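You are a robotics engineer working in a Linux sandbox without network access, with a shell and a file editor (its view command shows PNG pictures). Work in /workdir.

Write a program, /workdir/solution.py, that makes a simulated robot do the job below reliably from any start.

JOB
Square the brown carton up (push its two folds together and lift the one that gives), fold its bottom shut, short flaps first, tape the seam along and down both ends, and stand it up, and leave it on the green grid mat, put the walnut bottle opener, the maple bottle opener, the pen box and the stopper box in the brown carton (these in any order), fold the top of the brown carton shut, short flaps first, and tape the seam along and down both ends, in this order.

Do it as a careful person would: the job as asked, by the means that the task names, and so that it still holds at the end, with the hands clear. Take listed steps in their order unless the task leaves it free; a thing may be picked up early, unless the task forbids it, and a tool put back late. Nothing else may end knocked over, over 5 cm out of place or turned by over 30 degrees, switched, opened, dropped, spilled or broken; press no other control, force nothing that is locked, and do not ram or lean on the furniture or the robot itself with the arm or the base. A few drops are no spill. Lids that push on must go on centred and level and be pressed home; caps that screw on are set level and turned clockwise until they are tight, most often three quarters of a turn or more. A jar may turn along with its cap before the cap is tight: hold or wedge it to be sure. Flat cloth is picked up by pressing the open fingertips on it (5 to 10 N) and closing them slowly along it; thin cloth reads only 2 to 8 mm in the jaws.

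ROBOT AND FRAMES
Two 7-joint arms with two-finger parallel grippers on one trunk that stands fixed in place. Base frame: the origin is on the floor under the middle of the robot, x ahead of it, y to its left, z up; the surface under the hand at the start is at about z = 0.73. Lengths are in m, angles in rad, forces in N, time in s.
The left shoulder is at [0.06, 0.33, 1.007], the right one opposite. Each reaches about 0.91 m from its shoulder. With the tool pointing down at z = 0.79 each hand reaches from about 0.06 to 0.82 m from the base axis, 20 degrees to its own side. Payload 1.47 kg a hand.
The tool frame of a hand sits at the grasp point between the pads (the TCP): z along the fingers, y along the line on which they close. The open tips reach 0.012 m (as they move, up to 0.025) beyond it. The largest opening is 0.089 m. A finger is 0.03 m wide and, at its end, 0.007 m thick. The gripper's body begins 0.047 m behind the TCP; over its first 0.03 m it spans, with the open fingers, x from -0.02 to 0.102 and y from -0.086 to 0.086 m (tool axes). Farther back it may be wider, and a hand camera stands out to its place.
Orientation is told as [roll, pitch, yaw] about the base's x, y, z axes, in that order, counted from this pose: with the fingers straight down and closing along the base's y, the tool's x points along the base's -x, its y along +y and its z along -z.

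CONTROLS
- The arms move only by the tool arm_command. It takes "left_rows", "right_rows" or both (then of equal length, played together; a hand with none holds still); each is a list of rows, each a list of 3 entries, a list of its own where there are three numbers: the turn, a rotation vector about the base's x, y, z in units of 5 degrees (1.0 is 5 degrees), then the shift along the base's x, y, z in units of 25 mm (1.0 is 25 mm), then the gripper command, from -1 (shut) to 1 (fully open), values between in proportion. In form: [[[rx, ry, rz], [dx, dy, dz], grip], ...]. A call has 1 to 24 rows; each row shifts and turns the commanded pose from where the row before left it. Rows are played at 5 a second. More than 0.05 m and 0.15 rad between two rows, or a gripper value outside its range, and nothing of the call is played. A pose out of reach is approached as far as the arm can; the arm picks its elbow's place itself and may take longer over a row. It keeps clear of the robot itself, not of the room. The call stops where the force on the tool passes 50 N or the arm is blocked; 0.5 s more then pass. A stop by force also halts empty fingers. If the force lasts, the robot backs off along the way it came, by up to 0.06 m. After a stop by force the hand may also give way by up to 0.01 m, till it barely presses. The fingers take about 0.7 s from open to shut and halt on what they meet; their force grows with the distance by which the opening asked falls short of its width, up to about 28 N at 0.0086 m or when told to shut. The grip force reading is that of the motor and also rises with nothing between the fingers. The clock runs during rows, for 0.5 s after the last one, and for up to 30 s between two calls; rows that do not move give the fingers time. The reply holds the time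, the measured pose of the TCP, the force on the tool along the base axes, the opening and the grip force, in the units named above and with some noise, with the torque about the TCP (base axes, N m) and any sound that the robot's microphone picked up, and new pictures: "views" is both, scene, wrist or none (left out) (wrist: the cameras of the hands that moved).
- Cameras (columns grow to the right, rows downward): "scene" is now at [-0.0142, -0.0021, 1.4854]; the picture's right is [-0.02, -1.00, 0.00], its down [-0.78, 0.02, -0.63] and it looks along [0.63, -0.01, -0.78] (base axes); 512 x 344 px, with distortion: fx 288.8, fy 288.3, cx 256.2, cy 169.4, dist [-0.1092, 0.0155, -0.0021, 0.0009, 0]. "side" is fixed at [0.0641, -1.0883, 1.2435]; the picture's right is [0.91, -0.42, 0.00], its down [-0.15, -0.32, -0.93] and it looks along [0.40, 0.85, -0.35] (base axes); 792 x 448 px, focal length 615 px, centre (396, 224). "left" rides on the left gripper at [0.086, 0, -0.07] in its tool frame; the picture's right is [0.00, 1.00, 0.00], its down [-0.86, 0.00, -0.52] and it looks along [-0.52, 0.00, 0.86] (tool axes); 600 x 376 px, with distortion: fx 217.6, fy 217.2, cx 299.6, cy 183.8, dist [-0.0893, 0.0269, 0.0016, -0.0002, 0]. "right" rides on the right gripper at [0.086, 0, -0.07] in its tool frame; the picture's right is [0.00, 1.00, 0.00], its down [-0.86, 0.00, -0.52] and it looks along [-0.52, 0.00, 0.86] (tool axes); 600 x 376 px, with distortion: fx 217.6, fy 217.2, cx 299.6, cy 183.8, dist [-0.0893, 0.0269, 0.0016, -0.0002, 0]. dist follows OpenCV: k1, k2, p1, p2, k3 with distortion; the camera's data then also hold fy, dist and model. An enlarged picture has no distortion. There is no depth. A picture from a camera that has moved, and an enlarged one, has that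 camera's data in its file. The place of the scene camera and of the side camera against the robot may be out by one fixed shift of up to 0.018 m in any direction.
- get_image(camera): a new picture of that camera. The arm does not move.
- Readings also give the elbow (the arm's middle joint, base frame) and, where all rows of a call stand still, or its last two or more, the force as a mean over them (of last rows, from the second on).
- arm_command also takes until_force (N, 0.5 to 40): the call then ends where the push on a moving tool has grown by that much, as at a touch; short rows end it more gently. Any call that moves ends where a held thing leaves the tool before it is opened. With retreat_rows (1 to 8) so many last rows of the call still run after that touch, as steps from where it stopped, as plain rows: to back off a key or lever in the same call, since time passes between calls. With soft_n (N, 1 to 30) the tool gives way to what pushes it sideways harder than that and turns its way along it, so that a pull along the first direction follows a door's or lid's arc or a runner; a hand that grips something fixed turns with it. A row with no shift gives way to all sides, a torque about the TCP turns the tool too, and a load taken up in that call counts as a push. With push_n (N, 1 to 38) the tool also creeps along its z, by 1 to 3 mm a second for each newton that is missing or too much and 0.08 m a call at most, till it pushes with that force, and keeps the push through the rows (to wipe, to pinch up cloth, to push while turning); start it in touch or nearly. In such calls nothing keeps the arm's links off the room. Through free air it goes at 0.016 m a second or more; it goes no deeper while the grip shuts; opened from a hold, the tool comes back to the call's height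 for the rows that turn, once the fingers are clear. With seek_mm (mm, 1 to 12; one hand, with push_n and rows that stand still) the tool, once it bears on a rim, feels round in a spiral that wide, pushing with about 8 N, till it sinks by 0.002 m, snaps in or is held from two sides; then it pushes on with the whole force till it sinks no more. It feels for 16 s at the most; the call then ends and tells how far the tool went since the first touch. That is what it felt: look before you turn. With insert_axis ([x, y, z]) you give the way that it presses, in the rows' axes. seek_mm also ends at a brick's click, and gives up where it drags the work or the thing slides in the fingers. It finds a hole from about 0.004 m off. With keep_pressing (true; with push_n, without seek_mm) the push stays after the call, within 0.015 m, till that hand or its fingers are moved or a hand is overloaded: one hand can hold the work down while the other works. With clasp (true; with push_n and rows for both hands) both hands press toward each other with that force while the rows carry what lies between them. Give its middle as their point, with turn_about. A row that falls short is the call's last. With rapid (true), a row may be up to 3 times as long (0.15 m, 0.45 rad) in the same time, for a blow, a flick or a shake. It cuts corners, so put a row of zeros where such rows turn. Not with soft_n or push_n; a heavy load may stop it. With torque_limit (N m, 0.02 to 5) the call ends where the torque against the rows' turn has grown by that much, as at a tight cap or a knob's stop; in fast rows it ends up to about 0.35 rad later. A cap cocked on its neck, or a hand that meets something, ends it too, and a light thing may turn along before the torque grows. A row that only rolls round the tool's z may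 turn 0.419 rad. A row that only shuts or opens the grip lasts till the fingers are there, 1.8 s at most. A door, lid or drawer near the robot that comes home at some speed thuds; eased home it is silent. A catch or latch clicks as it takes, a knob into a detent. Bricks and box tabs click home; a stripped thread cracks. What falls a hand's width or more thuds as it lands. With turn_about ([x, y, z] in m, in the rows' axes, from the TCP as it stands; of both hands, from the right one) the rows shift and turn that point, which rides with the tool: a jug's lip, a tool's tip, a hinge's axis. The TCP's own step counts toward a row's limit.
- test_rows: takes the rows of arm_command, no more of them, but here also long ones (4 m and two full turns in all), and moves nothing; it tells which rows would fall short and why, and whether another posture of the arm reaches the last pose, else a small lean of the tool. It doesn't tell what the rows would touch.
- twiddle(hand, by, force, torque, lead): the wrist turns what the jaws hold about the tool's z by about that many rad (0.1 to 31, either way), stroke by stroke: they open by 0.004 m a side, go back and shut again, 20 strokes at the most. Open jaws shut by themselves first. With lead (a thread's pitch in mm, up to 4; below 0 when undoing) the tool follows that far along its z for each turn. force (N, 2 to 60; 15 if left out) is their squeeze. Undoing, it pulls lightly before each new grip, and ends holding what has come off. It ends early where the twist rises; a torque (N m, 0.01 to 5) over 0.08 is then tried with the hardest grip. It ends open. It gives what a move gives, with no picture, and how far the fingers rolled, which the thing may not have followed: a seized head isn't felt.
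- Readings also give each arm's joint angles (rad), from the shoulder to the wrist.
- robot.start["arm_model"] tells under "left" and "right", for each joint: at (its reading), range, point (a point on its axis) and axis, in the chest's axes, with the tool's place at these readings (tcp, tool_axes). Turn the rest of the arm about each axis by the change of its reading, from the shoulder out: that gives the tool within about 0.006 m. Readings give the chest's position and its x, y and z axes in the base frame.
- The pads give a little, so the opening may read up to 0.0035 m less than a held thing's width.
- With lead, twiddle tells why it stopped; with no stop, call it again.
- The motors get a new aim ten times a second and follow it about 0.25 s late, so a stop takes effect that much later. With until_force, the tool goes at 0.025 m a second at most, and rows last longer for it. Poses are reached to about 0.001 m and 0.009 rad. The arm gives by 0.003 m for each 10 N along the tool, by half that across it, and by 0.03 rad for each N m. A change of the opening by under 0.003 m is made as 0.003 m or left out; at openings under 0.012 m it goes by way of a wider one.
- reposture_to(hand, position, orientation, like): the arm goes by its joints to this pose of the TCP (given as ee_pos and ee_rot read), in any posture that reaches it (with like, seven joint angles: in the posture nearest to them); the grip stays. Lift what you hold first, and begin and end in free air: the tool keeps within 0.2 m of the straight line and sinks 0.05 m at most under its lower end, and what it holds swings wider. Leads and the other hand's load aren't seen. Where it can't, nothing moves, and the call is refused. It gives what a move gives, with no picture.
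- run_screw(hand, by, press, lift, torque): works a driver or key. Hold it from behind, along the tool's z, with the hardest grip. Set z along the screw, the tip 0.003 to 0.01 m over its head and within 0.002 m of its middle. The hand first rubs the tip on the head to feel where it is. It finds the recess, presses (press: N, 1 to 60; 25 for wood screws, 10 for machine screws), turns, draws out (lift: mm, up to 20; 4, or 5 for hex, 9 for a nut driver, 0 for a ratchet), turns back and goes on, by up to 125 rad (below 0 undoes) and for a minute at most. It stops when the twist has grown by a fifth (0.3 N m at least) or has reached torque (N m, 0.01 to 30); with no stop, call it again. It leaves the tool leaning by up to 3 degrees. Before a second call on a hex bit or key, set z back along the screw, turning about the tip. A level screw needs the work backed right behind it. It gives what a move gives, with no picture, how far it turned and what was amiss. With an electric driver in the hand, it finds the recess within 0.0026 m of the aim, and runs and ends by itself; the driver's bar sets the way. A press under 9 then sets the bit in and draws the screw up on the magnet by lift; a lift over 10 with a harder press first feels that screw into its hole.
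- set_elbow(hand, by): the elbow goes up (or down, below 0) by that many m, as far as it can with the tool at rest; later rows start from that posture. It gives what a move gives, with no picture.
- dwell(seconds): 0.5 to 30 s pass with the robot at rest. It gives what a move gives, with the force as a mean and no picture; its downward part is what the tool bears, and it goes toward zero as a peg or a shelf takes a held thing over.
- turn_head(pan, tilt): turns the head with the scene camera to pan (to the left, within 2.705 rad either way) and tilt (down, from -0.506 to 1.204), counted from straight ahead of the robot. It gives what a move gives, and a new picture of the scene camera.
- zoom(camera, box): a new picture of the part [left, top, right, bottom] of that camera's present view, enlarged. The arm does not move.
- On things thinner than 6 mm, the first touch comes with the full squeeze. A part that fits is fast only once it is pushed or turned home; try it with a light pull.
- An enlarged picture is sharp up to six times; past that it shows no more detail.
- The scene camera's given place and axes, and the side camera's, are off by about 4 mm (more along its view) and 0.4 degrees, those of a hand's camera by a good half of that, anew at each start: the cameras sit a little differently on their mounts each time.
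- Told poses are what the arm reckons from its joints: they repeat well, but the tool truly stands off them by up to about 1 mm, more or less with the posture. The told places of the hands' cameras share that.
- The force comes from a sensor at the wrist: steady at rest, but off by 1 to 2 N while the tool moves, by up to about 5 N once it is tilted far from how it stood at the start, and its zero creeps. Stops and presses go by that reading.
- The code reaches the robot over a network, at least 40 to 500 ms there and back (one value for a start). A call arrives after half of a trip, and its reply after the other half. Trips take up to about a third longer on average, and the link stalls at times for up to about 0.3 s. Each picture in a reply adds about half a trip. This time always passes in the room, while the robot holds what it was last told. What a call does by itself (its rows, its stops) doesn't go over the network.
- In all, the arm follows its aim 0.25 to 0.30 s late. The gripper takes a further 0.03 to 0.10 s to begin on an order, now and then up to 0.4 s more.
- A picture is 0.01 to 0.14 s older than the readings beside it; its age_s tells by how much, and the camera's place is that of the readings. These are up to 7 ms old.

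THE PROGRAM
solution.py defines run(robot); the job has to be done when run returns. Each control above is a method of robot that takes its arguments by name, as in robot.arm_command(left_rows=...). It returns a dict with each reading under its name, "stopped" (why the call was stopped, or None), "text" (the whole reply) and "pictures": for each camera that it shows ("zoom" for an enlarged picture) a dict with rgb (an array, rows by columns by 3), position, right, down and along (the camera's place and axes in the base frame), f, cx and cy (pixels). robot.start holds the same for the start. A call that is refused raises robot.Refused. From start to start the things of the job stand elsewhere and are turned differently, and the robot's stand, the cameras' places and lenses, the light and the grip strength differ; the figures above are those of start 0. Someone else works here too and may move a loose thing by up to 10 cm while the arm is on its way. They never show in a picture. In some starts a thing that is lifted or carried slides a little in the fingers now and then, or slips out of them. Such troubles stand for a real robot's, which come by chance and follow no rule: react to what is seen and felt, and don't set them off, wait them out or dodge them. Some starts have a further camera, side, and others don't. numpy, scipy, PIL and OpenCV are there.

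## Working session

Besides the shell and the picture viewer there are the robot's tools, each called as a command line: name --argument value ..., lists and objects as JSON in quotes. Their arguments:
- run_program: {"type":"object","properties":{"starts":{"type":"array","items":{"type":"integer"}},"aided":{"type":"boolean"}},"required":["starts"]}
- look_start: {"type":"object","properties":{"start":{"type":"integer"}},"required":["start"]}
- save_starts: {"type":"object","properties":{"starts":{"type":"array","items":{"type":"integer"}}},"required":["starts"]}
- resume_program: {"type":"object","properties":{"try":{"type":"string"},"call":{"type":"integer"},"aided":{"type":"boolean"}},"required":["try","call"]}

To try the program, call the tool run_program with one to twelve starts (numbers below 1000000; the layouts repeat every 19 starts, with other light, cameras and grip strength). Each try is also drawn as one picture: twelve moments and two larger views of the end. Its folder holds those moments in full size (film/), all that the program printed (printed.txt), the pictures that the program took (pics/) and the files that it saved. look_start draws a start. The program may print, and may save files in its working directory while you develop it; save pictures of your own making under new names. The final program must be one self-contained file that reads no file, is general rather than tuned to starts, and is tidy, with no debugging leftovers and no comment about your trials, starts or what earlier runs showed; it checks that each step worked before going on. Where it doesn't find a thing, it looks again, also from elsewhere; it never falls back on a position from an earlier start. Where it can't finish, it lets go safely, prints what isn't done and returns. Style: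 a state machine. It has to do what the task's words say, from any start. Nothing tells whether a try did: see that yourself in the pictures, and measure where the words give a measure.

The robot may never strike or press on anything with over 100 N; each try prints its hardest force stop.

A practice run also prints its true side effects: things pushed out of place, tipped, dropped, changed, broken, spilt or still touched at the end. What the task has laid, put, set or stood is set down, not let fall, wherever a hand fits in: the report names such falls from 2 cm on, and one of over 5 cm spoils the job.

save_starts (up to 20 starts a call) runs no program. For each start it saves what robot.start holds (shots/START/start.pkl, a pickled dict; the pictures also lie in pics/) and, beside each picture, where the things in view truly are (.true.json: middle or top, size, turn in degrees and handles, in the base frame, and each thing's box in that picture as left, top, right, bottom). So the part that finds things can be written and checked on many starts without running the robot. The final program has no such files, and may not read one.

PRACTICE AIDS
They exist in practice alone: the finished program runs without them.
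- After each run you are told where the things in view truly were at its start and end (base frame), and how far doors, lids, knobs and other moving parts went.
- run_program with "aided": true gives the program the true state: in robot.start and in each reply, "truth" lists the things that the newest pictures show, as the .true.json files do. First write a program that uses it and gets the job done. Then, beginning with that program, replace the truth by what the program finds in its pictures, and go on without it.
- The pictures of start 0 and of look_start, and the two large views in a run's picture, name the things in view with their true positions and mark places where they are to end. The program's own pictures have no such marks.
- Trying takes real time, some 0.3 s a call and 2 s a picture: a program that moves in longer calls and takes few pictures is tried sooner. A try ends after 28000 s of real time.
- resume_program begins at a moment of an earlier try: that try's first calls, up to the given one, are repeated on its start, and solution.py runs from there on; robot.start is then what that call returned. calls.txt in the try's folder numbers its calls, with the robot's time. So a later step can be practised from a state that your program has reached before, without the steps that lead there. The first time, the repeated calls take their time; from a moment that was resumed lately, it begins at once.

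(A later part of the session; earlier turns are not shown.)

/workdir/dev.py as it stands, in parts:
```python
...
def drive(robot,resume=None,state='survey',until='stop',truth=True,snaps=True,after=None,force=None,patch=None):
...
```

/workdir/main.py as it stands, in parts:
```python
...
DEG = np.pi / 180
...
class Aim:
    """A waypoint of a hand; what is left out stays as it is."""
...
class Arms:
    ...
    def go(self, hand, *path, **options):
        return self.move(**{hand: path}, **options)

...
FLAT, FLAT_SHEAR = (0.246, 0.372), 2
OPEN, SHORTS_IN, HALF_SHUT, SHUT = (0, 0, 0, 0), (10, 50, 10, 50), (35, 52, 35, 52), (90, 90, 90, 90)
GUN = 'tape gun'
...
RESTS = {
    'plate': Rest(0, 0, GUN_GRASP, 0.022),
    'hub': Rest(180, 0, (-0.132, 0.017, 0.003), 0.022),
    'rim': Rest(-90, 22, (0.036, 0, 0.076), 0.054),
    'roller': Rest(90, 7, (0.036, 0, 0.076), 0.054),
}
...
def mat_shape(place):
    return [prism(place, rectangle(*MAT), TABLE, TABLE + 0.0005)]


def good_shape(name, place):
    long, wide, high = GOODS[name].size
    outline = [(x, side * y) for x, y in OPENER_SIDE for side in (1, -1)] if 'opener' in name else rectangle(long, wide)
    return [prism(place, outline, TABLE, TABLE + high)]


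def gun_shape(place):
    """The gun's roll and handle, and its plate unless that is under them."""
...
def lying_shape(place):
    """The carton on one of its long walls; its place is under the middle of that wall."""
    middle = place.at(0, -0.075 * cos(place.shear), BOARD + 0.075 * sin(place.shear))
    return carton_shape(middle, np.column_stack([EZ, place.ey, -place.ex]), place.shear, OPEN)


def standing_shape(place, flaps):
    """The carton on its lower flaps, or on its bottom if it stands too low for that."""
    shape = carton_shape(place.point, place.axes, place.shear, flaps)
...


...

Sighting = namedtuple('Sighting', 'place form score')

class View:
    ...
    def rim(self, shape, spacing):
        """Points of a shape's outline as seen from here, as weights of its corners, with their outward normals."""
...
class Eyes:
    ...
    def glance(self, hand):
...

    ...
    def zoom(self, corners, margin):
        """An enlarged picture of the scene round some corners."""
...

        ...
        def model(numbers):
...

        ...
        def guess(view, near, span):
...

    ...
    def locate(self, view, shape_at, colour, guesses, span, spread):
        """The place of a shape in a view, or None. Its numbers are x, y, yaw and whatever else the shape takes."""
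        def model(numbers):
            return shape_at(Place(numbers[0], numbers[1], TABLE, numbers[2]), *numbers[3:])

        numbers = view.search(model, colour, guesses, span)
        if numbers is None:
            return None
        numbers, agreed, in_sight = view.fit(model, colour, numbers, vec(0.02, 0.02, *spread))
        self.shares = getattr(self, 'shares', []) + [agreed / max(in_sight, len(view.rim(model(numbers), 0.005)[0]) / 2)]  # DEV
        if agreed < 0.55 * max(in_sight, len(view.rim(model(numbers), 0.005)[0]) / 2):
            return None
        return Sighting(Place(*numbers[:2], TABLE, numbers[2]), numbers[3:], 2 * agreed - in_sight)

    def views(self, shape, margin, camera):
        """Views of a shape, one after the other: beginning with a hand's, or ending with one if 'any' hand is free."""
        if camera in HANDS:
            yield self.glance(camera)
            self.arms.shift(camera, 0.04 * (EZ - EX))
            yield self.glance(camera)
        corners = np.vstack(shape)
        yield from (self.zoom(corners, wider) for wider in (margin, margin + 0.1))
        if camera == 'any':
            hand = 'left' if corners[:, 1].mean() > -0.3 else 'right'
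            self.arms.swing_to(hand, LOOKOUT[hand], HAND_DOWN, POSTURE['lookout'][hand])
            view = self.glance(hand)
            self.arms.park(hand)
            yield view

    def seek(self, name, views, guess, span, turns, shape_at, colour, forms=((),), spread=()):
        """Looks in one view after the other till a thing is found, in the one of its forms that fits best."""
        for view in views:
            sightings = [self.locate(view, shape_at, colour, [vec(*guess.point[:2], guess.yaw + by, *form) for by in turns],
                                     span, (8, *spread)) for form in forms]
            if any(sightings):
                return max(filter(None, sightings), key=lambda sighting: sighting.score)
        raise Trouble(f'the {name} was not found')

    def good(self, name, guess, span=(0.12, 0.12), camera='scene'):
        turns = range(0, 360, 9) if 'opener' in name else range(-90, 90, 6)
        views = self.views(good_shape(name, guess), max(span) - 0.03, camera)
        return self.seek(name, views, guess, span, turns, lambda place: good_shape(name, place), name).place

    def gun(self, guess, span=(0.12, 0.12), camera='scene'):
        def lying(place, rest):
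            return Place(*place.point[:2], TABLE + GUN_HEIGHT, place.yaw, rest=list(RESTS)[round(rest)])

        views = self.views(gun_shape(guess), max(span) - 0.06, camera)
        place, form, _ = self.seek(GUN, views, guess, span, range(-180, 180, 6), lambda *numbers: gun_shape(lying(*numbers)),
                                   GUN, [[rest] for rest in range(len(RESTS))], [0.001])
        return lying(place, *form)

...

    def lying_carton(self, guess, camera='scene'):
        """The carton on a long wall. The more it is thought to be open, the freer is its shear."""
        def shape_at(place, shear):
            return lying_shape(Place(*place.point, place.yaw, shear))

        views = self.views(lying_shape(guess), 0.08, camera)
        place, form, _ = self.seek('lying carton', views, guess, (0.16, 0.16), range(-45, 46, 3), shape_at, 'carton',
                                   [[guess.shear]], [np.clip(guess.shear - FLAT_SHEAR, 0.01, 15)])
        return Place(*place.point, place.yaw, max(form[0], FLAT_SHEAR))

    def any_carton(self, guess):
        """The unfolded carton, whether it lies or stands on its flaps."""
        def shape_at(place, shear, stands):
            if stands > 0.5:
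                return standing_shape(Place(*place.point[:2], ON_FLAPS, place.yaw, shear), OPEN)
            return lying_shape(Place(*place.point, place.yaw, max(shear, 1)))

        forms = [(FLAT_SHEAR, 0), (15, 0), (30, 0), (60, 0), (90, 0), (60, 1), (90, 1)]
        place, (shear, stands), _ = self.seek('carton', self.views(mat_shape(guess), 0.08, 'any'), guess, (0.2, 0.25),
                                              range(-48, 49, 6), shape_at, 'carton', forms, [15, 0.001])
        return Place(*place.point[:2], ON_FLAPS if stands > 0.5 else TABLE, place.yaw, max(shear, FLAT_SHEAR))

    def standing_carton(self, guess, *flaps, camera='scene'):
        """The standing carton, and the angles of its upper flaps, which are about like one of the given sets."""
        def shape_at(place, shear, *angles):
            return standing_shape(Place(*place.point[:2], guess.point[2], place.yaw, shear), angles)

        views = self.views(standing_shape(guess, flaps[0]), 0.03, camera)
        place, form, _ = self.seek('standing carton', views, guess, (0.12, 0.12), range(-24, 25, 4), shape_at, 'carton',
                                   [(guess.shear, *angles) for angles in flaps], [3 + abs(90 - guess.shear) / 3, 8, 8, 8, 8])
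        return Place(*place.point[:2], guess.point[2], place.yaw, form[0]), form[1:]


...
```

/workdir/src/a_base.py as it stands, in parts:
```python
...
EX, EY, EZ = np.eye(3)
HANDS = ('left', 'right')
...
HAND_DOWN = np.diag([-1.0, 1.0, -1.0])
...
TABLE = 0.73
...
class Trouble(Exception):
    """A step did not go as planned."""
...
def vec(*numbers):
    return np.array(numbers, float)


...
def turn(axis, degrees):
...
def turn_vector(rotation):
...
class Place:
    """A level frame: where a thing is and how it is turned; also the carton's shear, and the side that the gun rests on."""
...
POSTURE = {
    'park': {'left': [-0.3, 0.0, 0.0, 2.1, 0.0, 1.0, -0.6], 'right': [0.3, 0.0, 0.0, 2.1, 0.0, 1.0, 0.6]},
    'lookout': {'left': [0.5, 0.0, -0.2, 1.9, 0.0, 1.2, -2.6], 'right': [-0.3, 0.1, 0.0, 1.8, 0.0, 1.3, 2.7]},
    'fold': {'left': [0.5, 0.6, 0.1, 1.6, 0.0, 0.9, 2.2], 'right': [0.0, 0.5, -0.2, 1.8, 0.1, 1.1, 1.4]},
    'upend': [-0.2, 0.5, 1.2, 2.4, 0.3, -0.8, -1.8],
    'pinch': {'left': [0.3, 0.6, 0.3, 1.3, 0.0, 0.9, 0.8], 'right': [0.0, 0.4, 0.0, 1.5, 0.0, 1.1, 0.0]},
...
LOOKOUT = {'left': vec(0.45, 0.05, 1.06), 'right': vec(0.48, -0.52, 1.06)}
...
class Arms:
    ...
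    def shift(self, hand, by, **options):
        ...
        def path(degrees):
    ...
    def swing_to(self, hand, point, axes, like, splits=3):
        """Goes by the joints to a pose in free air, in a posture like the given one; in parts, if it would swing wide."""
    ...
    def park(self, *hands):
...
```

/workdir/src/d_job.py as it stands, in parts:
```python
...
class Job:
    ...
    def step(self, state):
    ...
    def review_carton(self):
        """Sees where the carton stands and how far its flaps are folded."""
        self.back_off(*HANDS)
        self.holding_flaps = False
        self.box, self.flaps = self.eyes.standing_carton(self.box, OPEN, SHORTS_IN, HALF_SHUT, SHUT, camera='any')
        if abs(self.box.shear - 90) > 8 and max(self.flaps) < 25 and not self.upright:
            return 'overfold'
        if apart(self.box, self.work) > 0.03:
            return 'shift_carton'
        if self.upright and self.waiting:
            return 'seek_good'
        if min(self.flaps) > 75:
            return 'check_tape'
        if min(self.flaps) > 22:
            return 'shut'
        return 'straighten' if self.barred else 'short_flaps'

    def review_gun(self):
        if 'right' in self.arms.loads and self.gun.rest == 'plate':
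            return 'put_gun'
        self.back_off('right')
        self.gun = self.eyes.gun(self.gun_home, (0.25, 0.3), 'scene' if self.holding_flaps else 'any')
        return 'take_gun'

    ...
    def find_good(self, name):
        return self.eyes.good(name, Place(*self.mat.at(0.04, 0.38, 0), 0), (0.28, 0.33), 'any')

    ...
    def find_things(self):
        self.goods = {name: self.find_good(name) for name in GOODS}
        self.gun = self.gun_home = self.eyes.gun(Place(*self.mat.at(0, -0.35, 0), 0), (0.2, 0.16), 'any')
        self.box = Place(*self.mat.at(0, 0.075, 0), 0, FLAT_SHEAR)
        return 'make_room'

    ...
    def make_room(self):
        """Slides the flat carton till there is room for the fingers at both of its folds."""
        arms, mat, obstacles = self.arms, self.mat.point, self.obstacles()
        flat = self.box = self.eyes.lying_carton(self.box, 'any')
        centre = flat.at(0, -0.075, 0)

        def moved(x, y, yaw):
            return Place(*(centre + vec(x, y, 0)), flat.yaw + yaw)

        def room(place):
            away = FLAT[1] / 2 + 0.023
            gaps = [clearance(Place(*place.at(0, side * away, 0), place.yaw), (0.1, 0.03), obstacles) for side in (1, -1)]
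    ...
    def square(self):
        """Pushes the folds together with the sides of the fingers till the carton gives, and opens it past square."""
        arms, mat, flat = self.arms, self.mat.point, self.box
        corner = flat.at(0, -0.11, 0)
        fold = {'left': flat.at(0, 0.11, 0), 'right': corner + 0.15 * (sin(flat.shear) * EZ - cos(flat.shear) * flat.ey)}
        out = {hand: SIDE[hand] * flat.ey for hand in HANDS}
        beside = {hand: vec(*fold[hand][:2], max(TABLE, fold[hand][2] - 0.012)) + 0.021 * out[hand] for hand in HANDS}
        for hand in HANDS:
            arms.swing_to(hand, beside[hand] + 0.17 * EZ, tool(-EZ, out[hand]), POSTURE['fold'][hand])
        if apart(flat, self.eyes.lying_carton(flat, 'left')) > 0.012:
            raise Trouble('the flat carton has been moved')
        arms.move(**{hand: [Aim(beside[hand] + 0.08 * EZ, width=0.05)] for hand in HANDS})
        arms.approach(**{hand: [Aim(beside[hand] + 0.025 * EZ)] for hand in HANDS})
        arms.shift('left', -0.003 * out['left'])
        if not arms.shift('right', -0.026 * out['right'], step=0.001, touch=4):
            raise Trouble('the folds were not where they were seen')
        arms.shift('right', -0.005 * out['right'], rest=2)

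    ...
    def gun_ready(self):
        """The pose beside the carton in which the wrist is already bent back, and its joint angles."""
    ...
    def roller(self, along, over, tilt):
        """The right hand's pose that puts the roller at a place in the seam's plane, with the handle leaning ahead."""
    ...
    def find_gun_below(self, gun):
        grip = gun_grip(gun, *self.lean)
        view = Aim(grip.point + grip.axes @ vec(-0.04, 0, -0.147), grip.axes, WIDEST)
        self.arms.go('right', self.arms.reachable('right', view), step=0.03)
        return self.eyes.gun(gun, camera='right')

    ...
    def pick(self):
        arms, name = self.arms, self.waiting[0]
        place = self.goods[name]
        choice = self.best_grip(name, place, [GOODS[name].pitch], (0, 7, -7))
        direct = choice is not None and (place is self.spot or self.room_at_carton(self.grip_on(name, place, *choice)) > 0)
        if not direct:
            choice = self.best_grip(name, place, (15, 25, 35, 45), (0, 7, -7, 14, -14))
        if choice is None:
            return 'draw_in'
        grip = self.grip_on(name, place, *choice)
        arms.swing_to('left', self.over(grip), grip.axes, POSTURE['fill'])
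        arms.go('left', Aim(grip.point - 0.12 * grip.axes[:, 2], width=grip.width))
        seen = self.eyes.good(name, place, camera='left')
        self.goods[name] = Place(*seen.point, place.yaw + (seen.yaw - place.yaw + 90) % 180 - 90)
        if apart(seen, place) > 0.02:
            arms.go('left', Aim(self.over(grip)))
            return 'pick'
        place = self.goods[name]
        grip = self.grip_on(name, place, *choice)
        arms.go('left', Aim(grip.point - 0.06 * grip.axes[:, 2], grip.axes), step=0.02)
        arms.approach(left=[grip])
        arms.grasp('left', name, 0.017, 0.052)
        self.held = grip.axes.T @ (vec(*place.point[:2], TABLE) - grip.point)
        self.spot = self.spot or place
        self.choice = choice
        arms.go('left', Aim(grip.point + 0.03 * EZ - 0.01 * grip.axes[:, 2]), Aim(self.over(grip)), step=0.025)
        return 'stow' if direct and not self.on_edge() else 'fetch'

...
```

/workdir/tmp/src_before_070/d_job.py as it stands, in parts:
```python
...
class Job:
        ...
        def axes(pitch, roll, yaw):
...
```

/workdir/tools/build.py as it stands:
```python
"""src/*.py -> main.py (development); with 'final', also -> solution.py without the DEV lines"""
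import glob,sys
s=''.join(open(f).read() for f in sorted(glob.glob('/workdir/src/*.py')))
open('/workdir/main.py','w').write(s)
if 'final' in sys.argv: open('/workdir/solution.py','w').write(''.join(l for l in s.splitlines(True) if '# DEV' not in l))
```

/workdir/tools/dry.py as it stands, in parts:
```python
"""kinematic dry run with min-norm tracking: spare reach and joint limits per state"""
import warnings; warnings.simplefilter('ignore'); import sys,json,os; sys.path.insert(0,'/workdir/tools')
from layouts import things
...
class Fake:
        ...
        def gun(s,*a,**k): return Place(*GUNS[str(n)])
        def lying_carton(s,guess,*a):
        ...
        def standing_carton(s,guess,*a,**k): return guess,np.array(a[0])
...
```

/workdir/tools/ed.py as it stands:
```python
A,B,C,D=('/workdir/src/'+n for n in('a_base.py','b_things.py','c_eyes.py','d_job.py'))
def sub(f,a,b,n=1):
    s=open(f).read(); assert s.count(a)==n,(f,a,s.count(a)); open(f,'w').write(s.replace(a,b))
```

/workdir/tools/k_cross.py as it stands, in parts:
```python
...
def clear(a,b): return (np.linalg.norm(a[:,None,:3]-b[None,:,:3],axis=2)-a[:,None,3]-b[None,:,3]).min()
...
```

```bash
cd /workdir && tools/py - <<'E'
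import sys; sys.path.insert(0,'/workdir/tools')
from ed import *
sub(C,"Sighting = namedtuple('Sighting', 'place form score')","""# Where a thing was seen and in what form; how many points of its outline agree less those that don't, and their share.
Sighting = namedtuple('Sighting', 'place form score share')
PLAIN = 0.55""")
sub(C,'''        self.shares = getattr(self, 'shares', []) + [agreed / max(in_sight, len(view.rim(model(numbers), 0.005)[0]) / 2)]  # DEV
        if agreed < 0.55 * max(in_sight, len(view.rim(model(numbers), 0.005)[0]) / 2):
            return None
        return Sighting(Place(*numbers[:2], TABLE, numbers[2]), numbers[3:], 2 * agreed - in_sight)

    def views(self, shape, margin, camera):
        """Views of a shape, one after the other: beginning with a hand's, or ending with one if 'any' hand is free."""
        if camera in HANDS:
            yield self.glance(camera)
            self.arms.shift(camera, 0.04 * (EZ - EX))
            yield self.glance(camera)
        corners = np.vstack(shape)
        yield from (self.zoom(corners, wider) for wider in (margin, margin + 0.1))
        if camera == 'any':
            hand = 'left' if corners[:, 1].mean() > -0.3 else 'right'
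            self.arms.swing_to(hand, LOOKOUT[hand], HAND_DOWN, POSTURE['lookout'][hand])
            view = self.glance(hand)
            self.arms.park(hand)
            yield view

    def seek(self, name, views, guess, span, turns, shape_at, colour, forms=((),), spread=()):
        """Looks in one view after the other till a thing is found, in the one of its forms that fits best."""
        for view in views:
            sightings = [self.locate(view, shape_at, colour, [vec(*guess.point[:2], guess.yaw + by, *form) for by in turns],
                                     span, (8, *spread)) for form in forms]
            if any(sightings):
                return max(filter(None, sightings), key=lambda sighting: sighting.score)
        raise Trouble(f'the {name} was not found')

    def good(self, name, guess, span=(0.12, 0.12), camera='scene'):
        turns = range(0, 360, 9) if 'opener' in name else range(-90, 90, 6)
        views = self.views(good_shape(name, guess), max(span) - 0.03, camera)
''','''        share = agreed / max(in_sight, len(view.rim(model(numbers), 0.005)[0]) / 2)
        self.shares = getattr(self, 'shares', []) + [share]  # DEV
        return Sighting(Place(*numbers[:2], TABLE, numbers[2]), numbers[3:], 2 * agreed - in_sight, share)

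    def views(self, shape, margin, above=None, free=None):
        """Views of a shape, one after the other: from a hand that is above it, from the head, and from a free hand."""
        if above:
            yield self.glance(above)
            self.arms.shift(above, 0.04 * (EZ - EX))
            yield self.glance(above)
        yield from (self.zoom(np.vstack(shape), wider) for wider in (margin, margin + 0.1))
        if free:
            self.arms.swing_to(free, LOOKOUT[free], HAND_DOWN, POSTURE['lookout'][free])
            view = self.glance(free)
            self.arms.park(free)
            yield view

    def seek(self, name, views, guess, span, turns, shape_at, colour, forms=((),), spread=(), least=PLAIN):
        """Looks in one view after the other till a thing is plainly seen, and takes the form of it that fits best."""
        sightings = []
        for view in views:
            for form in forms:
                guesses = [vec(*guess.point[:2], guess.yaw + by, *form) for by in turns]
                sightings.append(self.locate(view, shape_at, colour, guesses, span, (8, *spread)))
            sightings = [sighting for sighting in sightings if sighting and sighting.share >= least]
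            if any(sighting.share >= PLAIN for sighting in sightings):
                break
        if not sightings:
            raise Trouble(f'the {name} was not found')
        return max(sightings, key=lambda sighting: (sighting.share >= PLAIN, sighting.score))

    def good(self, name, guess, span=(0.12, 0.12), **hands):
        turns = range(0, 360, 9) if 'opener' in name else range(-90, 90, 6)
        views = self.views(good_shape(name, guess), max(span) - 0.03, **hands)
''')
sub(C,"def gun(self, guess, span=(0.12, 0.12), camera='scene'):","def gun(self, guess, span=(0.12, 0.12), **hands):")
sub(C,'''        views = self.views(gun_shape(guess), max(span) - 0.06, camera)
        place, form, _ = self.seek(GUN, views, guess, span, range(-180, 180, 6), lambda *numbers: gun_shape(lying(*numbers)),
                                   GUN, [[rest] for rest in range(len(RESTS))], [0.001])
''','''        views = self.views(gun_shape(guess), max(span) - 0.06, **hands)
        place, form, *_ = self.seek(GUN, views, guess, span, range(-180, 180, 6), lambda *numbers: gun_shape(lying(*numbers)),
                                    GUN, [[rest] for rest in range(len(RESTS))], [0.001], least=0.42)
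''')
sub(C,"def lying_carton(self, guess, camera='scene'):","def lying_carton(self, guess, **hands):")
sub(C,'''        views = self.views(lying_shape(guess), 0.08, camera)
        place, form, _ = self.seek('lying carton', views, guess, (0.16, 0.16), range(-45, 46, 3), shape_at, 'carton',
                                   [[guess.shear]], [np.clip(guess.shear - FLAT_SHEAR, 0.01, 15)])
''','''        views = self.views(lying_shape(guess), 0.08, **hands)
        place, form, *_ = self.seek('lying carton', views, guess, (0.16, 0.16), range(-45, 46, 3), shape_at, 'carton',
                                    [[guess.shear]], [np.clip(guess.shear - FLAT_SHEAR, 0.01, 15)])
''')
sub(C,'''        place, (shear, stands), _ = self.seek('carton', self.views(mat_shape(guess), 0.08, 'any'), guess, (0.2, 0.25),
                                              range(-48, 49, 6), shape_at, 'carton', forms, [15, 0.001])
''','''        views = self.views(mat_shape(guess), 0.08, free='left')
        place, (shear, stands), *_ = self.seek('carton', views, guess, (0.2, 0.25), range(-48, 49, 6), shape_at, 'carton',
                                               forms, [15, 0.001])
''')
sub(C,"def standing_carton(self, guess, *flaps, camera='scene'):","def standing_carton(self, guess, *flaps, **hands):")
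sub(C,'''        views = self.views(standing_shape(guess, flaps[0]), 0.03, camera)
        place, form, _ = self.seek('standing carton', views, guess, (0.12, 0.12), range(-24, 25, 4), shape_at, 'carton',
                                   [(guess.shear, *angles) for angles in flaps], [3 + abs(90 - guess.shear) / 3, 8, 8, 8, 8])
''','''        views = self.views(standing_shape(guess, flaps[0]), 0.03, **hands)
        place, form, *_ = self.seek('standing carton', views, guess, (0.12, 0.12), range(-24, 25, 4), shape_at, 'carton',
                                    [(guess.shear, *angles) for angles in flaps], [3 + abs(90 - guess.shear) / 3, 8, 8, 8, 8])
''')
sub(D,"HALF_SHUT, SHUT, camera='any')","HALF_SHUT, SHUT, free='left')")
sub(D,"(0.25, 0.3), 'scene' if self.holding_flaps else 'any')","(0.25, 0.3), free='right')")
sub(D,"(0.28, 0.33), 'any')","(0.28, 0.33), free='left')")
sub(D,"(0.2, 0.16), 'any')","(0.2, 0.16), free='right')")
sub(D,"lying_carton(self.box, 'any')","lying_carton(self.box, free='left')")
sub(D,"lying_carton(flat, 'left')","lying_carton(flat, above='left')")
sub(D,"self.eyes.gun(gun, camera='right')","self.eyes.gun(gun, above='right')")
sub(D,"self.eyes.good(name, place, camera='left')","self.eyes.good(name, place, above='left')")
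E
grep -n "camera=\|'any'" src/*.py tools/dry.py; python3 tools/build.py && timeout 550 python3 tools/dry.py 0 2 10 2>&1 | tail -8
```

```text
src/c_eyes.py:190:        return self.view(hand, self.robot.get_image(camera=hand)['pictures'][hand])
src/c_eyes.py:200:        return self.view('scene', self.robot.zoom(camera='scene', box=[int(side) for side in box])['pictures']['zoom'])
                                                                                 ~~~^^^
  File "/workdir/tools/dry.py", line 80, in dry
    r.state=st; old=st; st=getattr(j,st)()
                           ~~~~~~~~~~~~~^^
  File "/workdir/main.py", line 1057, in make_room
    flat = self.box = self.eyes.lying_carton(self.box, free='left')
                      ~~~~~~~~~~~~~~~~~~~~~~^^^^^^^^^^^^^^^^^^^^^^^
TypeError: dry.<locals>.E.lying_carton() got an unexpected keyword argument 'free'
```

```bash
cd /workdir && grep -n "def lying_carton\|def gun\|def good\|def standing" tools/dry.py && sed -i -E 's/(def (lying_carton|gun|good|standing_carton)\(s[^)]*)\):/\1,**kk):/; s/,\*\*k,\*\*kk/,**k/' tools/dry.py && grep -n "def lying_carton\|def gun\|def good\|def standing" tools/dry.py | cut -c1-120; timeout 550 python3 tools/dry.py 0 2 10 2>&1 | tail -8
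```

```text
68:        def good(s,name,guess,span=None,*a,**k): return tplace(T[name]) if span and span[0]>0.2 else guess
69:        def gun(s,*a,**k): return Place(*GUNS[str(n)])
70:        def lying_carton(s,guess,*a):
73:        def standing_carton(s,guess,*a,**k): return guess,np.array(a[0])
74:        def gun_in_hand(s): return np.zeros(5)
68:        def good(s,name,guess,span=None,*a,**k): return tplace(T[name]) if span and span[0]>0.2 else guess
69:        def gun(s,*a,**k): return Place(*GUNS[str(n)])
70:        def lying_carton(s,guess,*a,**kk):
73:        def standing_carton(s,guess,*a,**k): return guess,np.array(a[0])
74:        def gun_in_hand(s): return np.zeros(5)
0 [ 0.55 -0.15] 44 [] 
2 [ 0.596 -0.192] 47 ['drag', 'fetch sto'] square:1104 lreach -0.003; square:1107 lreach 0.007; square:1138 lreach -0.004; square:1141 lreach 0.002; upend:1170 lreach 0.003; upend:1172 lreach 0.005; last_end:1476 lreach 0.006; leave_seam:1504 lreach 0.007; picksto:1650 lreach 0.005; picksto:1651 lreach 0.005; picksto:1655 lreach 0.005; stowsto:1734 lreach 0.006; stowsto:1691 lreach 0.006; stowsto:1692 lreach 0.006; stowsto:1697 lreach 0.007; stowsto:1739 lreach 0.006
10 [ 0.528 -0.1  ] 48 ['drag'] 
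```

```bash
cd /workdir && cat > exp_gundrop.py <<'E'
import sys; sys.path.insert(0,'/workdir')
from dev import *
import dev
def loop(n,seed):
  def after(job):
    rng=np.random.default_rng(seed); A=job.arms; log=job.robot.log
    for k in range(n):
        job.visits.clear(); job.now='x'
        st=job.step('lift_gun')
        if st=='first_end':
            ready=job.gun_ready()[0]; a=job.roller(-0.24,0.04,-30); b=job.roller(-0.19,0.06,-15); s=rng.random()
            key=[ready,a,b][k%3]
            A.go('right',a,*([b] if k%3==2 else []))
            goal=key if k%3 else Aim(a.point+(ready.point-a.point)*s,turn(turn_vector(ready.axes@a.axes.T),s/DEG)@a.axes)
            A.go('right',goal)
            A.loads.pop('right'); A.go('right',Aim(A.point['right']+rng.normal(0,0.02,3),width=0.03,rows=2),Aim(width=0,rows=4))
            st='leave_seam'
        seq=[]
        while st not in('lift_gun','stop'):
            print('==',st,file=log); seq.append(f'{job.robot.n}:{st}'); job.now=st; old=st; st=job.step(st)
            if old=='review_gun': t=job.robot.truth['red tape gun']; seq.append(f"[{t['centre']} y{t['yaw']} t{t.get('tilt')}]")
        print(k,*seq); print('== round',k,file=log)
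        if st=='stop': break
  return after
E
ls runs/079_start162 | grep take_gun; cat > solution.py <<'E'
import sys; sys.path.insert(0,'/workdir')
from dev import *
from exp_gundrop import loop
def run(robot): drive(robot,resume='/workdir/runs/079_start162/m084_take_gun.pkl',until='lift_gun',snaps=False,after=loop(9,1))
E
```

```text
m084_take_gun.pkl
m284_take_gun.pkl
m346_take_gun.pkl
```

resume_program --try "079_start162" --call 84 --aided true

```text
start 162: the program ran to its end; ended at 544 s after 104 calls; force stops 0; side effects: tape gun on the floor; picture: runs/081_start162/film.png
truly, at the start (base frame, m): brown carton middle [0.488, 0.015, 0.732], turned -90.0 degrees; green grid mat top [0.488, -0.06, 0.73], turned -90.0 degrees; walnut bottle opener middle [0.431, 0.193, 0.741], turned 74.0 degrees; brown carton inside top [0.446, 0.015, 0.808], turned -90.0 degrees; maple bottle opener middle [0.408, 0.33, 0.741], turned 25.0 degrees; pen box middle [0.553, 0.255, 0.743], turned -180.0 degrees; stopper box middle [0.658, 0.238, 0.749], turned -25.0 degrees; brown carton back bottom flap middle [0.402, -0.135, 0.741], turned to 0.0 degrees (shut 90.0, open 0.0); brown carton back wall middle [0.488, -0.135, 0.741], turned to 178.0 degrees (shut 90.0, open 0.0); brown carton right bottom flap middle [0.406, -0.17, 0.734], turned to -0.0 degrees (shut 90.0, open 0.0); brown carton right wall middle [0.488, -0.17, 0.734], turned to 2.0 degrees (shut 90.0, open 0.0); brown carton back top flap middle [0.574, -0.135, 0.741], turned to 0.0 degrees (shut 90.0, open 0.0); brown carton right top flap middle [0.57, -0.17, 0.734], turned to -0.0 degrees (shut 90.0, open 0.0); brown carton front bottom flap middle [0.402, 0.015, 0.732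], turned to 0.0 degrees (shut 90.0, open 0.0); brown carton left bottom flap middle [0.406, 0.05, 0.738], turned to 0.0 degrees (shut 90.0, open 0.0); brown carton left wall middle [0.488, 0.05, 0.738], turned to 2.0 degrees (shut 90.0, open 0.0)
truly, at the end (base frame, m): brown carton middle [0.445, -0.1, 0.854], turned -78.0 degrees; green grid mat top [0.488, -0.06, 0.73], turned -90.0 degrees; walnut bottle opener middle [0.431, 0.193, 0.741], turned 74.0 degrees; brown carton inside top [0.52, -0.084, 0.896], turned -78.0 degrees; maple bottle opener middle [0.408, 0.33, 0.741], turned 25.0 degrees; pen box middle [0.553, 0.255, 0.743], turned -180.0 degrees; stopper box middle [0.658, 0.238, 0.749], turned -25.0 degrees
truly, parts that move: brown carton back bottom flap turns from 90 (shut) to 0 (open) degrees: 0 at the start, -13.8 to 90.3 on the way, 51.7 at the end; brown carton back wall turns from 90 (shut) to 0 (open) degrees: 178 at the start, 46.7 to 178 on the way, 90.3 at the end; brown carton right bottom flap turns from 90 (shut) to 0 (open) degrees: -0 at the start, -0 to 91.6 on the way, 87.3 at the end; brown carton right wall turns from 90 (shut) to 0 (open) degrees: 2 at the start, 2 to 133.3 on the way, 89.7 at the end; brown carton back top flap turns from 90 (shut) to 0 (open) degrees: 0 at the start, 0 to 1.5 on the way, 0.7 at the end; brown carton right top flap turns from 90 (shut) to 0 (open) degrees: -0 at the start, -0 to 0.9 on the way, 0.9 at the end; brown carton front bottom flap turns from 90 (shut) to 0 (open) degrees: 0 at the start, 0 to 90.3 on the way, 51.7 at the end; brown carton left bottom flap turns from 90 (shut) to 0 (open) degrees: 0 at the start, -0.6 to 92.1 on the way, 87.2 at the end
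84:take_gun !! review_gun: a change of posture was stopped: stopped (right hand): the held thing left the tool; the commanded pose is now the measured one
!! review_gun: the tape gun was not found
!! review_gun: the tape gun was not found
!! review_gun: the tape gun was not found
!! review_gun: the tape gun was not found
!! review_gun: the tape gun was not found
!! review_gun: the tape gun was not found
!! review_gun: the tape gun was not found
!! review_gun: the tape gun was not found
!! review_gun: the tape gun was not found
!! review_gun: the tape gun was not found
!! review_gun: the tape gun was not found
!! Not done: fold and tape its bottom; stand it up on the mat; put the maple bottle opener in; put the stopper box in; put the walnut bottle opener in; put the pen box in; fold and tape its top; leave the tape gun in its place
0 100:leave_seam 102:review_gun [[0.639, -0.516, 0.93] y48.0 t88] 107:review_gun [[0.639, -0.516, 0.93] y48.0 t88] 114:review_gun [[0.639, -0.516, 0.93] y48.0 t88] 121:review_gun [[0.639, -0.516, 0.93] y48.0 t88] 128:review_gun [[0.639, -0.516, 0.93] y48.0 t88] 135:review_gun [[0.639, -0.516, 0.93] y48.0 t88] 142:review_gun [[0.639, -0.516, 0.93] y48.0 t88] 149:review_gun [[0.639, -0.516, 0.93] y48.0 t88] 156:review_gun [[0.639, -0.516, 0.93] y48.0 t88] 163:review_gun [[0.639, -0.516, 0.93] y48.0 t88] 170:review_gun [[0.639, -0.516, 0.93] y48.0 t88] 177:review_gun [[0.639, -0.516, 0.93] y48.0 t88] 184:review_gun [[0.639, -0.516, 0.93] y48.0 t88] 184:give_up
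real 536
```

```bash
cd /workdir && D=runs/081_start162 W=330 tools/lg | tools/st | sed -n '12,40p'
```

```text
95 lift_gun:1425 t253 l13N R[0.638 -0.521 0.974] F[0.0 0.0 -3.8] w22 
96 lift_gun:1427 t256 l13N R[0.637 -0.582 0.954] F[0.1 0.0 -3.8] w22 
 hold [-61.4 -18. 0.3 0.6 0.1] true [-58.9 17.9 2.2] 0.2
98 after:13 t260 l13N R[0.616 -0.461 1.101] F[-0.1 0.4 -4.3] w22 
99 after:15 t262 l13N R[0.628 -0.522 1.027] F[-0.1 0.5 -3.6] w22 
100 after:16 t265 l13N R[0.644 -0.516 1.001] F[-0.5 0.3 0.1] w22 [tape at [669, -453, 923] y68 t92]
== leave_seam
101 leave_seam:1502 t267 l14N R[0.64 -0.551 1.01] F[0.4 0.5 -4.0] w22 [tape at [652, -482, 933] y84 t100]
102 leave_seam:1507 t270 l13N R[0.638 -0.582 0.956] F[0.0 0.0 -3.6] w22 [tape at [681, -506, 899] y56 t72]
== review_gun
103 back_off:944 t272 l13N R[0.638 -0.582 0.955] F[-0.1 0.0 -3.8] w43 [tape at [672, -533, 844] y48 t88]
104 back_off:948 t274 l13N R[0.604 -0.566 1.04] F[0.1 -0.1 -3.7] w43 [tape at [639, -516, 930] y48 t88]
105 reposture_to REFUSED it found no way there; nothing moved
106 reposture_to REFUSED it found no way there; nothing moved
107 back_off:949 t276 l6N R[0.61 -0.565 1.079] F[-0.3 -0.4 3.8] w41 c[0.456, -0.12, 0.854] y-75.0 t90 stopped (right hand): the held thing left the tool
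!! review_gun: a change of posture was stopped: stopped (right hand): the held thing left the tool
== review_gun
108 back_off:944 t279 l6N R[0.611 -0.563 1.068] F[-0.2 0.0 0.4] w61 c[0.456, -0.121, 0.854] y-75.0 t90 heard: thud, thud
109 back_off:949 t282 l6N R[0.36 -0.56 1.12] F[0.0 0.0 0.4] w61 
112 seek:116 t290 l7N R[0.48 -0.52 1.06] F[-0.1 0.1 0.4] w61 
114 seek:116 t295 l7N R[0.36 -0.56 1.12] F[-0.1 -0.1 0.6] w61 
 see tape gun right 3 q15/11/29/9/10/9/19/9/17/20/35/31 none
!! review_gun: the tape gun was not found
== review_gun
115 back_off:944 t304 l7N R[0.36 -0.56 1.12] F[0.0 0.3 0.5] w81 
116 back_off:949 t305 l7N R[0.36 -0.56 1.12] F[0.0 0.0 0.4] w81 
119 seek:116 t313 l7N R[0.48 -0.52 1.06] F[-0.3 0.1 0.4] w81 
121 seek:116 t319 l7N R[0.359 -0.56 1.12] F[-0.2 0.3 0.1] w81 
 see tape gun right 3 q16/11/28/9/9/9/19/9/17/22/9/31 none
```

View /workdir/runs/081_start162/film.png

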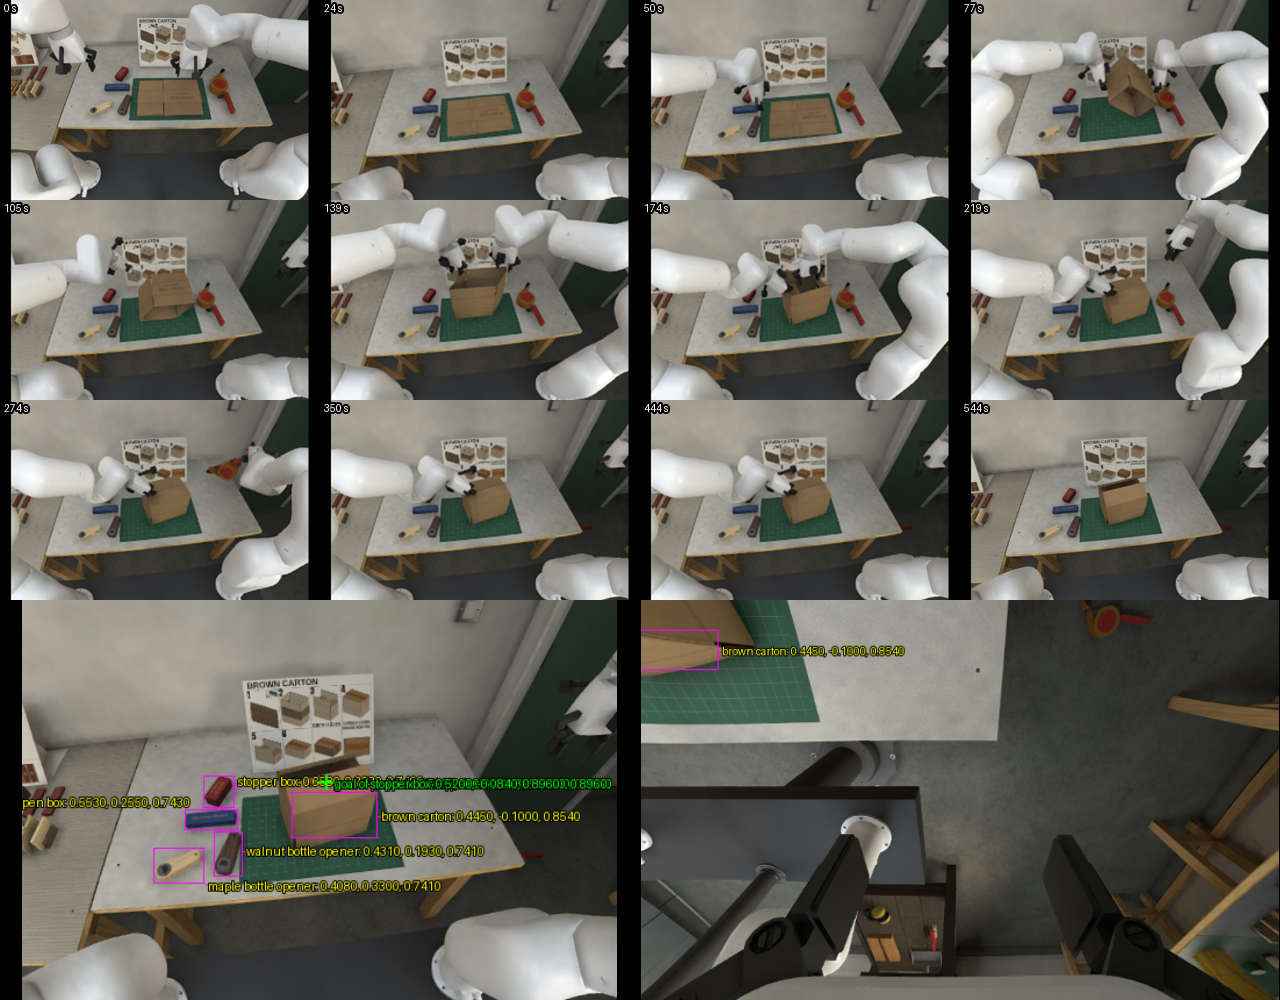

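```bash
cd /workdir && sed -i "s/Aim(A.point\['right'\]+rng.normal(0,0.02,3),width=0.03,rows=2),Aim(width=0,rows=4))/Aim(A.point['right']+rng.normal(0,0.02,3),width=0.028,rows=4),Aim(width=0.05,rows=6),Aim(width=0,rows=4))/" exp_gundrop.py && sed -i "s/        while st not in('lift_gun','stop'):/        while st not in('lift_gun','stop') and job.visits[job.stage('review_gun')]<5:/; s/        if st=='stop': break/        if st!='lift_gun': break/" exp_gundrop.py && grep -n "0.028\|while\|break" exp_gundrop.py
```

```text
16:            A.loads.pop('right'); A.go('right',Aim(A.point['right']+rng.normal(0,0.02,3),width=0.028,rows=4),Aim(width=0.05,rows=6),Aim(width=0,rows=4))
19:        while st not in('lift_gun','stop') and job.visits[job.stage('review_gun')]<5:
23:        if st!='lift_gun': break
```

resume_program --try "079_start162" --call 84 --aided true

```text
start 162: the program ran to its end; ended at 864 s after 231 calls; force stops 0; side effects: tape gun on the floor; carton back bottom is still touched; carton front bottom is still touched; picture: runs/082_start162/film.png
truly, at the start (base frame, m): brown carton middle [0.488, 0.015, 0.732], turned -90.0 degrees; green grid mat top [0.488, -0.06, 0.73], turned -90.0 degrees; walnut bottle opener middle [0.431, 0.193, 0.741], turned 74.0 degrees; brown carton inside top [0.446, 0.015, 0.808], turned -90.0 degrees; maple bottle opener middle [0.408, 0.33, 0.741], turned 25.0 degrees; pen box middle [0.553, 0.255, 0.743], turned -180.0 degrees; stopper box middle [0.658, 0.238, 0.749], turned -25.0 degrees; brown carton back bottom flap middle [0.402, -0.135, 0.741], turned to 0.0 degrees (shut 90.0, open 0.0); brown carton back wall middle [0.488, -0.135, 0.741], turned to 178.0 degrees (shut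 90.0, open 0.0); brown carton right bottom flap middle [0.406, -0.17, 0.734], turned to -0.0 degrees (shut 90.0, open 0.0); brown carton right wall middle [0.488, -0.17, 0.734], turned to 2.0 degrees (shut 90.0, open 0.0); brown carton back top flap middle [0.574, -0.135, 0.741], turned to 0.0 degrees (shut 90.0, open 0.0); brown carton right top flap middle [0.57, -0.17, 0.734], turned to -0.0 degrees (shut 90.0, open 0.0); brown carton front bottom flap middle [0.402, 0.015, 0.732], turned to 0.0 degrees (shut 90.0, open 0.0); brown carton left bottom flap middle [0.406, 0.05, 0.738], turned to 0.0 degrees (shut 90.0, open 0.0); brown carton left wall middle [0.488, 0.05, 0.738], turned to 2.0 degrees (shut 90.0, open 0.0)
truly, at the end (base frame, m): brown carton middle [0.456, -0.12, 0.854], turned -75.0 degrees; walnut bottle opener middle [0.431, 0.193, 0.741], turned 74.0 degrees; brown carton inside top [0.53, -0.101, 0.896], turned -75.0 degrees; maple bottle opener middle [0.408, 0.33, 0.741], turned 25.0 degrees; pen box middle [0.553, 0.255, 0.743], turned -180.0 degrees; stopper box middle [0.658, 0.238, 0.749], turned -25.0 degrees; brown carton left bottom flap middle [0.512, -0.03, 0.899], turned to 89.1 degrees (shut 90.0, open 0.0); brown carton back bottom flap middle [0.568, -0.092, 0.91], turned to 78.5 degrees (shut 90.0, open 0.0); brown carton front bottom flap middle [0.492, -0.111, 0.908], turned to 80.4 degrees (shut 90.0, open 0.0); brown carton left wall middle [0.502, 0.007, 0.854], turned to 89.6 degrees (shut 90.0, open 0.0); brown carton back wall middle [0.605, -0.082, 0.854], turned to 90.4 degrees (shut 90.0, open 0.0); brown carton right bottom flap middle [0.549, -0.172, 0.899], turned to 89.0 degrees (shut 90.0, open 0.0); brown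 carton left top flap middle [0.502, 0.008, 0.772], turned to -0.7 degrees (shut 90.0, open 0.0); brown carton front top flap middle [0.456, -0.12, 0.768], turned to 0.1 degrees (shut 90.0, open 0.0); brown carton right wall middle [0.558, -0.209, 0.854], turned to 89.6 degrees (shut 90.0, open 0.0); brown carton right top flap middle [0.558, -0.209, 0.772], turned to 0.4 degrees (shut 90.0, open 0.0)
truly, parts that move: brown carton back bottom flap turns from 90 (shut) to 0 (open) degrees: 0 at the start, 0 to 90.3 on the way, 78.5 at the end; brown carton back wall turns from 90 (shut) to 0 (open) degrees: 178 at the start, 90.1 to 178 on the way, 90.4 at the end; brown carton right bottom flap turns from 90 (shut) to 0 (open) degrees: -0 at the start, -0 to 90 on the way, 89 at the end; brown carton right wall turns from 90 (shut) to 0 (open) degrees: 2 at the start, 2 to 89.9 on the way, 89.6 at the end; brown carton back top flap turns from 90 (shut) to 0 (open) degrees: 0 at the start, 0 to 1.6 on the way, 0.8 at the end; brown carton right top flap turns from 90 (shut) to 0 (open) degrees: -0 at the start, -0 to 0.8 on the way, 0.4 at the end; brown carton front bottom flap turns from 90 (shut) to 0 (open) degrees: 0 at the start, 0 to 90.3 on the way, 80.4 at the end; brown carton left bottom flap turns from 90 (shut) to 0 (open) degrees: 0 at the start, 0 to 90 on the way, 89.1 at the end
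84:take_gun 0 100:leave_seam 102:review_gun [[0.643, -0.488, 0.779] y74.0 t90] 106:take_gun 116:topple_gun 118:review_gun [[0.424, -0.407, 0.779] y60.0 t41] 123:take_gun 132:put_gun 140:take_gun
1 156:leave_seam 157:review_gun [[0.731, -0.534, 0.759] y88.0 t0] 161:take_gun 170:put_gun 180:take_gun
2 196:leave_seam 197:review_gun [[0.605, -0.543, 0.757] y128.0 t175] 205:take_gun 212:flip_gun 221:review_gun [[0.544, -0.357, 0.759] y0.0 t0] 225:take_gun 234:put_gun 242:take_gun
!! review_gun: the tape gun was not found
!! take_gun: the tape gun was not found
!! review_gun: the tape gun was not found
!! take_gun: the tape gun was not found
!! review_gun: the tape gun was not found
3 258:leave_seam 259:review_gun [[0.625, -0.47, 0.997] y91.0 t87] 267:review_gun [[0.625, -0.47, 0.997] y91.0 t87] 274:take_gun 282:review_gun [[0.625, -0.47, 0.997] y91.0 t87] 291:review_gun [[0.625, -0.47, 0.997] y91.0 t87] 298:take_gun 306:review_gun [[0.625, -0.47, 0.997] y91.0 t87]
real 1065
```

```bash
cd /workdir && D=runs/082_start162 W=330 tools/lg | tools/st | awk '/^10[0-9] |^11[0-9] |^12[0-3] |^25[4-9] |^26[0-9] |^27[0-9] |^28[0-2] /{p=1; print; next} /^[0-9]/{p=0} p' | cut -c1-180
```

```text
100 after:16 t268 l13N R[0.643 -0.516 1.001] F[0.0 0.2 0.2] w0 [tape at [643, -488, 779] y74 t90]
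== leave_seam
101 leave_seam:1502 t269 l14N R[0.639 -0.552 1.01] F[0.2 0.6 0.2] w0 
102 leave_seam:1507 t272 l13N R[0.637 -0.582 0.956] F[-0.3 -0.2 0.4] w0 
== review_gun
103 back_off:944 t274 l13N R[0.637 -0.582 0.956] F[-0.1 -0.1 0.4] w20 
104 back_off:948 t276 l13N R[0.604 -0.565 1.039] F[0.0 0.0 0.6] w20 
105 back_off:949 t280 l13N R[0.36 -0.56 1.12] F[0.1 0.5 0.2] w20 
 see tape gun scene 1 q38/22/86/23 n79 [2] err [-3.6 1.2] 1.9 sh90
== take_gun
107 take_gun:1363 t286 l14N R[0.598 -0.451 1.049] F[0.1 0.0 0.1] w20 
108 take_gun:1364 t289 l14N R[0.649 -0.452 0.995] F[0.3 0.5 0.2] w20 
109 find_gun_below:1356 t290 l14N R[0.657 -0.413 0.983] F[0.0 0.1 0.2] w89 
111 seek:116 t295 l14N R[0.617 -0.413 1.023] F[0.0 0.0 0.1] w89 
 see tape gun scene 3 q22/18/35/42/28/23/36/40/41/26/85/27 n77 [2] err [-3. 0.8] 1.8 sh90
114 take_gun:1371 t303 l14N R[0.648 -0.452 0.895] F[0.0 0.3 0.0] w82 
115 take_gun:1372 t306 l14N R[0.648 -0.452 0.835] F[-0.3 0.1 0.4] w82 
116 take_gun:1374 t309 l14N R[0.649 -0.452 0.837] F[-0.7 0.5 3.1] w54 [tape at [638, -487, 779] y76 t90]
== topple_gun
117 topple_gun:1414 t314 l14N R[0.428 -0.373 0.837] F[0.4 -0.2 -0.7] w54 [tape in [37, 2, 58]]
118 topple_gun:1414 t319 l14N R[0.468 -0.38 0.825] F[-0.5 0.4 -3.5] w54 
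== review_gun
119 back_off:943 t321 l7N R[0.468 -0.38 0.821] F[-0.7 0.4 -2.5] w54 c[0.455, -0.119, 0.854] y-75.0 t90 [tape at [419, -405, 781] y61 t46] stopped in row 3 (right hand): TOUCH; the 
120 back_off:944 t323 l7N R[0.468 -0.38 0.821] F[0.7 0.3 -0.6] w74 [tape at [424, -407, 779] y60 t41]
121 back_off:948 t326 l7N R[0.495 -0.387 1.04] F[-0.4 0.4 0.1] w74 
122 back_off:949 t330 l7N R[0.36 -0.56 1.12] F[-0.2 0.4 0.2] w74 
 see tape gun scene 1 q77/54/58/24 n82 [0] err [ 44.6 -15. ] 1.6 sh90
== take_gun
254 lift_gun:1427 t680 l6N R[0.638 -0.582 0.955] F[0.9 0.2 -3.7] w22 
 hold [-61. -17.6 0.6 -2.9 0.1] true [-60.1 17.2 8.3] -3.9
256 after:13 t684 l6N R[0.616 -0.462 1.1] F[0.8 0.4 -4.0] w22 
257 after:15 t685 l5N R[0.623 -0.5 1.052] F[1.1 0.4 -3.6] w22 
258 after:16 t690 l6N R[0.62 -0.51 1.065] F[1.0 0.7 0.5] w0 heard: thud, thud, thud
== leave_seam
259 leave_seam:1507 t693 l6N R[0.638 -0.582 0.955] F[1.2 0.2 0.5] w0 
== review_gun
260 back_off:944 t695 l6N R[0.637 -0.582 0.955] F[1.0 0.3 0.4] w20 
261 back_off:948 t697 l5N R[0.605 -0.566 1.04] F[1.1 0.5 0.5] w20 
262 back_off:949 t700 l6N R[0.36 -0.56 1.12] F[1.0 0.4 0.2] w20 
265 seek:116 t708 l6N R[0.48 -0.521 1.06] F[1.0 0.5 0.2] w20 
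267 seek:116 t713 l6N R[0.36 -0.56 1.12] F[0.9 0.4 0.3] w20 
 see tape gun right 3 q3/3/8/2/0/0/6/0/19/23/9/29 none
!! review_gun: the tape gun was not found
== review_gun
268 back_off:944 t724 l6N R[0.36 -0.56 1.12] F[0.8 0.6 0.3] w40 
269 back_off:949 t725 l6N R[0.36 -0.56 1.12] F[1.1 0.4 0.4] w40 
272 seek:116 t733 l6N R[0.48 -0.52 1.06] F[1.0 0.2 0.3] w40 
274 seek:116 t739 l6N R[0.36 -0.56 1.12] F[0.9 0.4 0.3] w40 
 see tape gun right 3 q3/2/8/2/4/0/6/0/19/22/44/32 n-11 [2] err [ 63. 399.9] -38.9 sh90
== take_gun
275 take_gun:1363 t750 l6N R[0.589 -0.38 1.049] F[1.0 0.4 0.0] w40 
276 take_gun:1364 t753 l6N R[0.639 -0.116 0.996] F[0.6 0.4 0.6] w40 
277 find_gun_below:1356 t755 l6N R[0.655 -0.145 0.984] F[0.9 0.4 0.7] w89 
279 seek:116 t760 l6N R[0.614 -0.145 1.023] F[0.8 0.6 0.4] w89 
 see tape gun scene 4 q19/23/20/26/20/40/28/25/20/20/22/8/28/0/13/5 none
!! take_gun: the tape gun was not found
== review_gun
```

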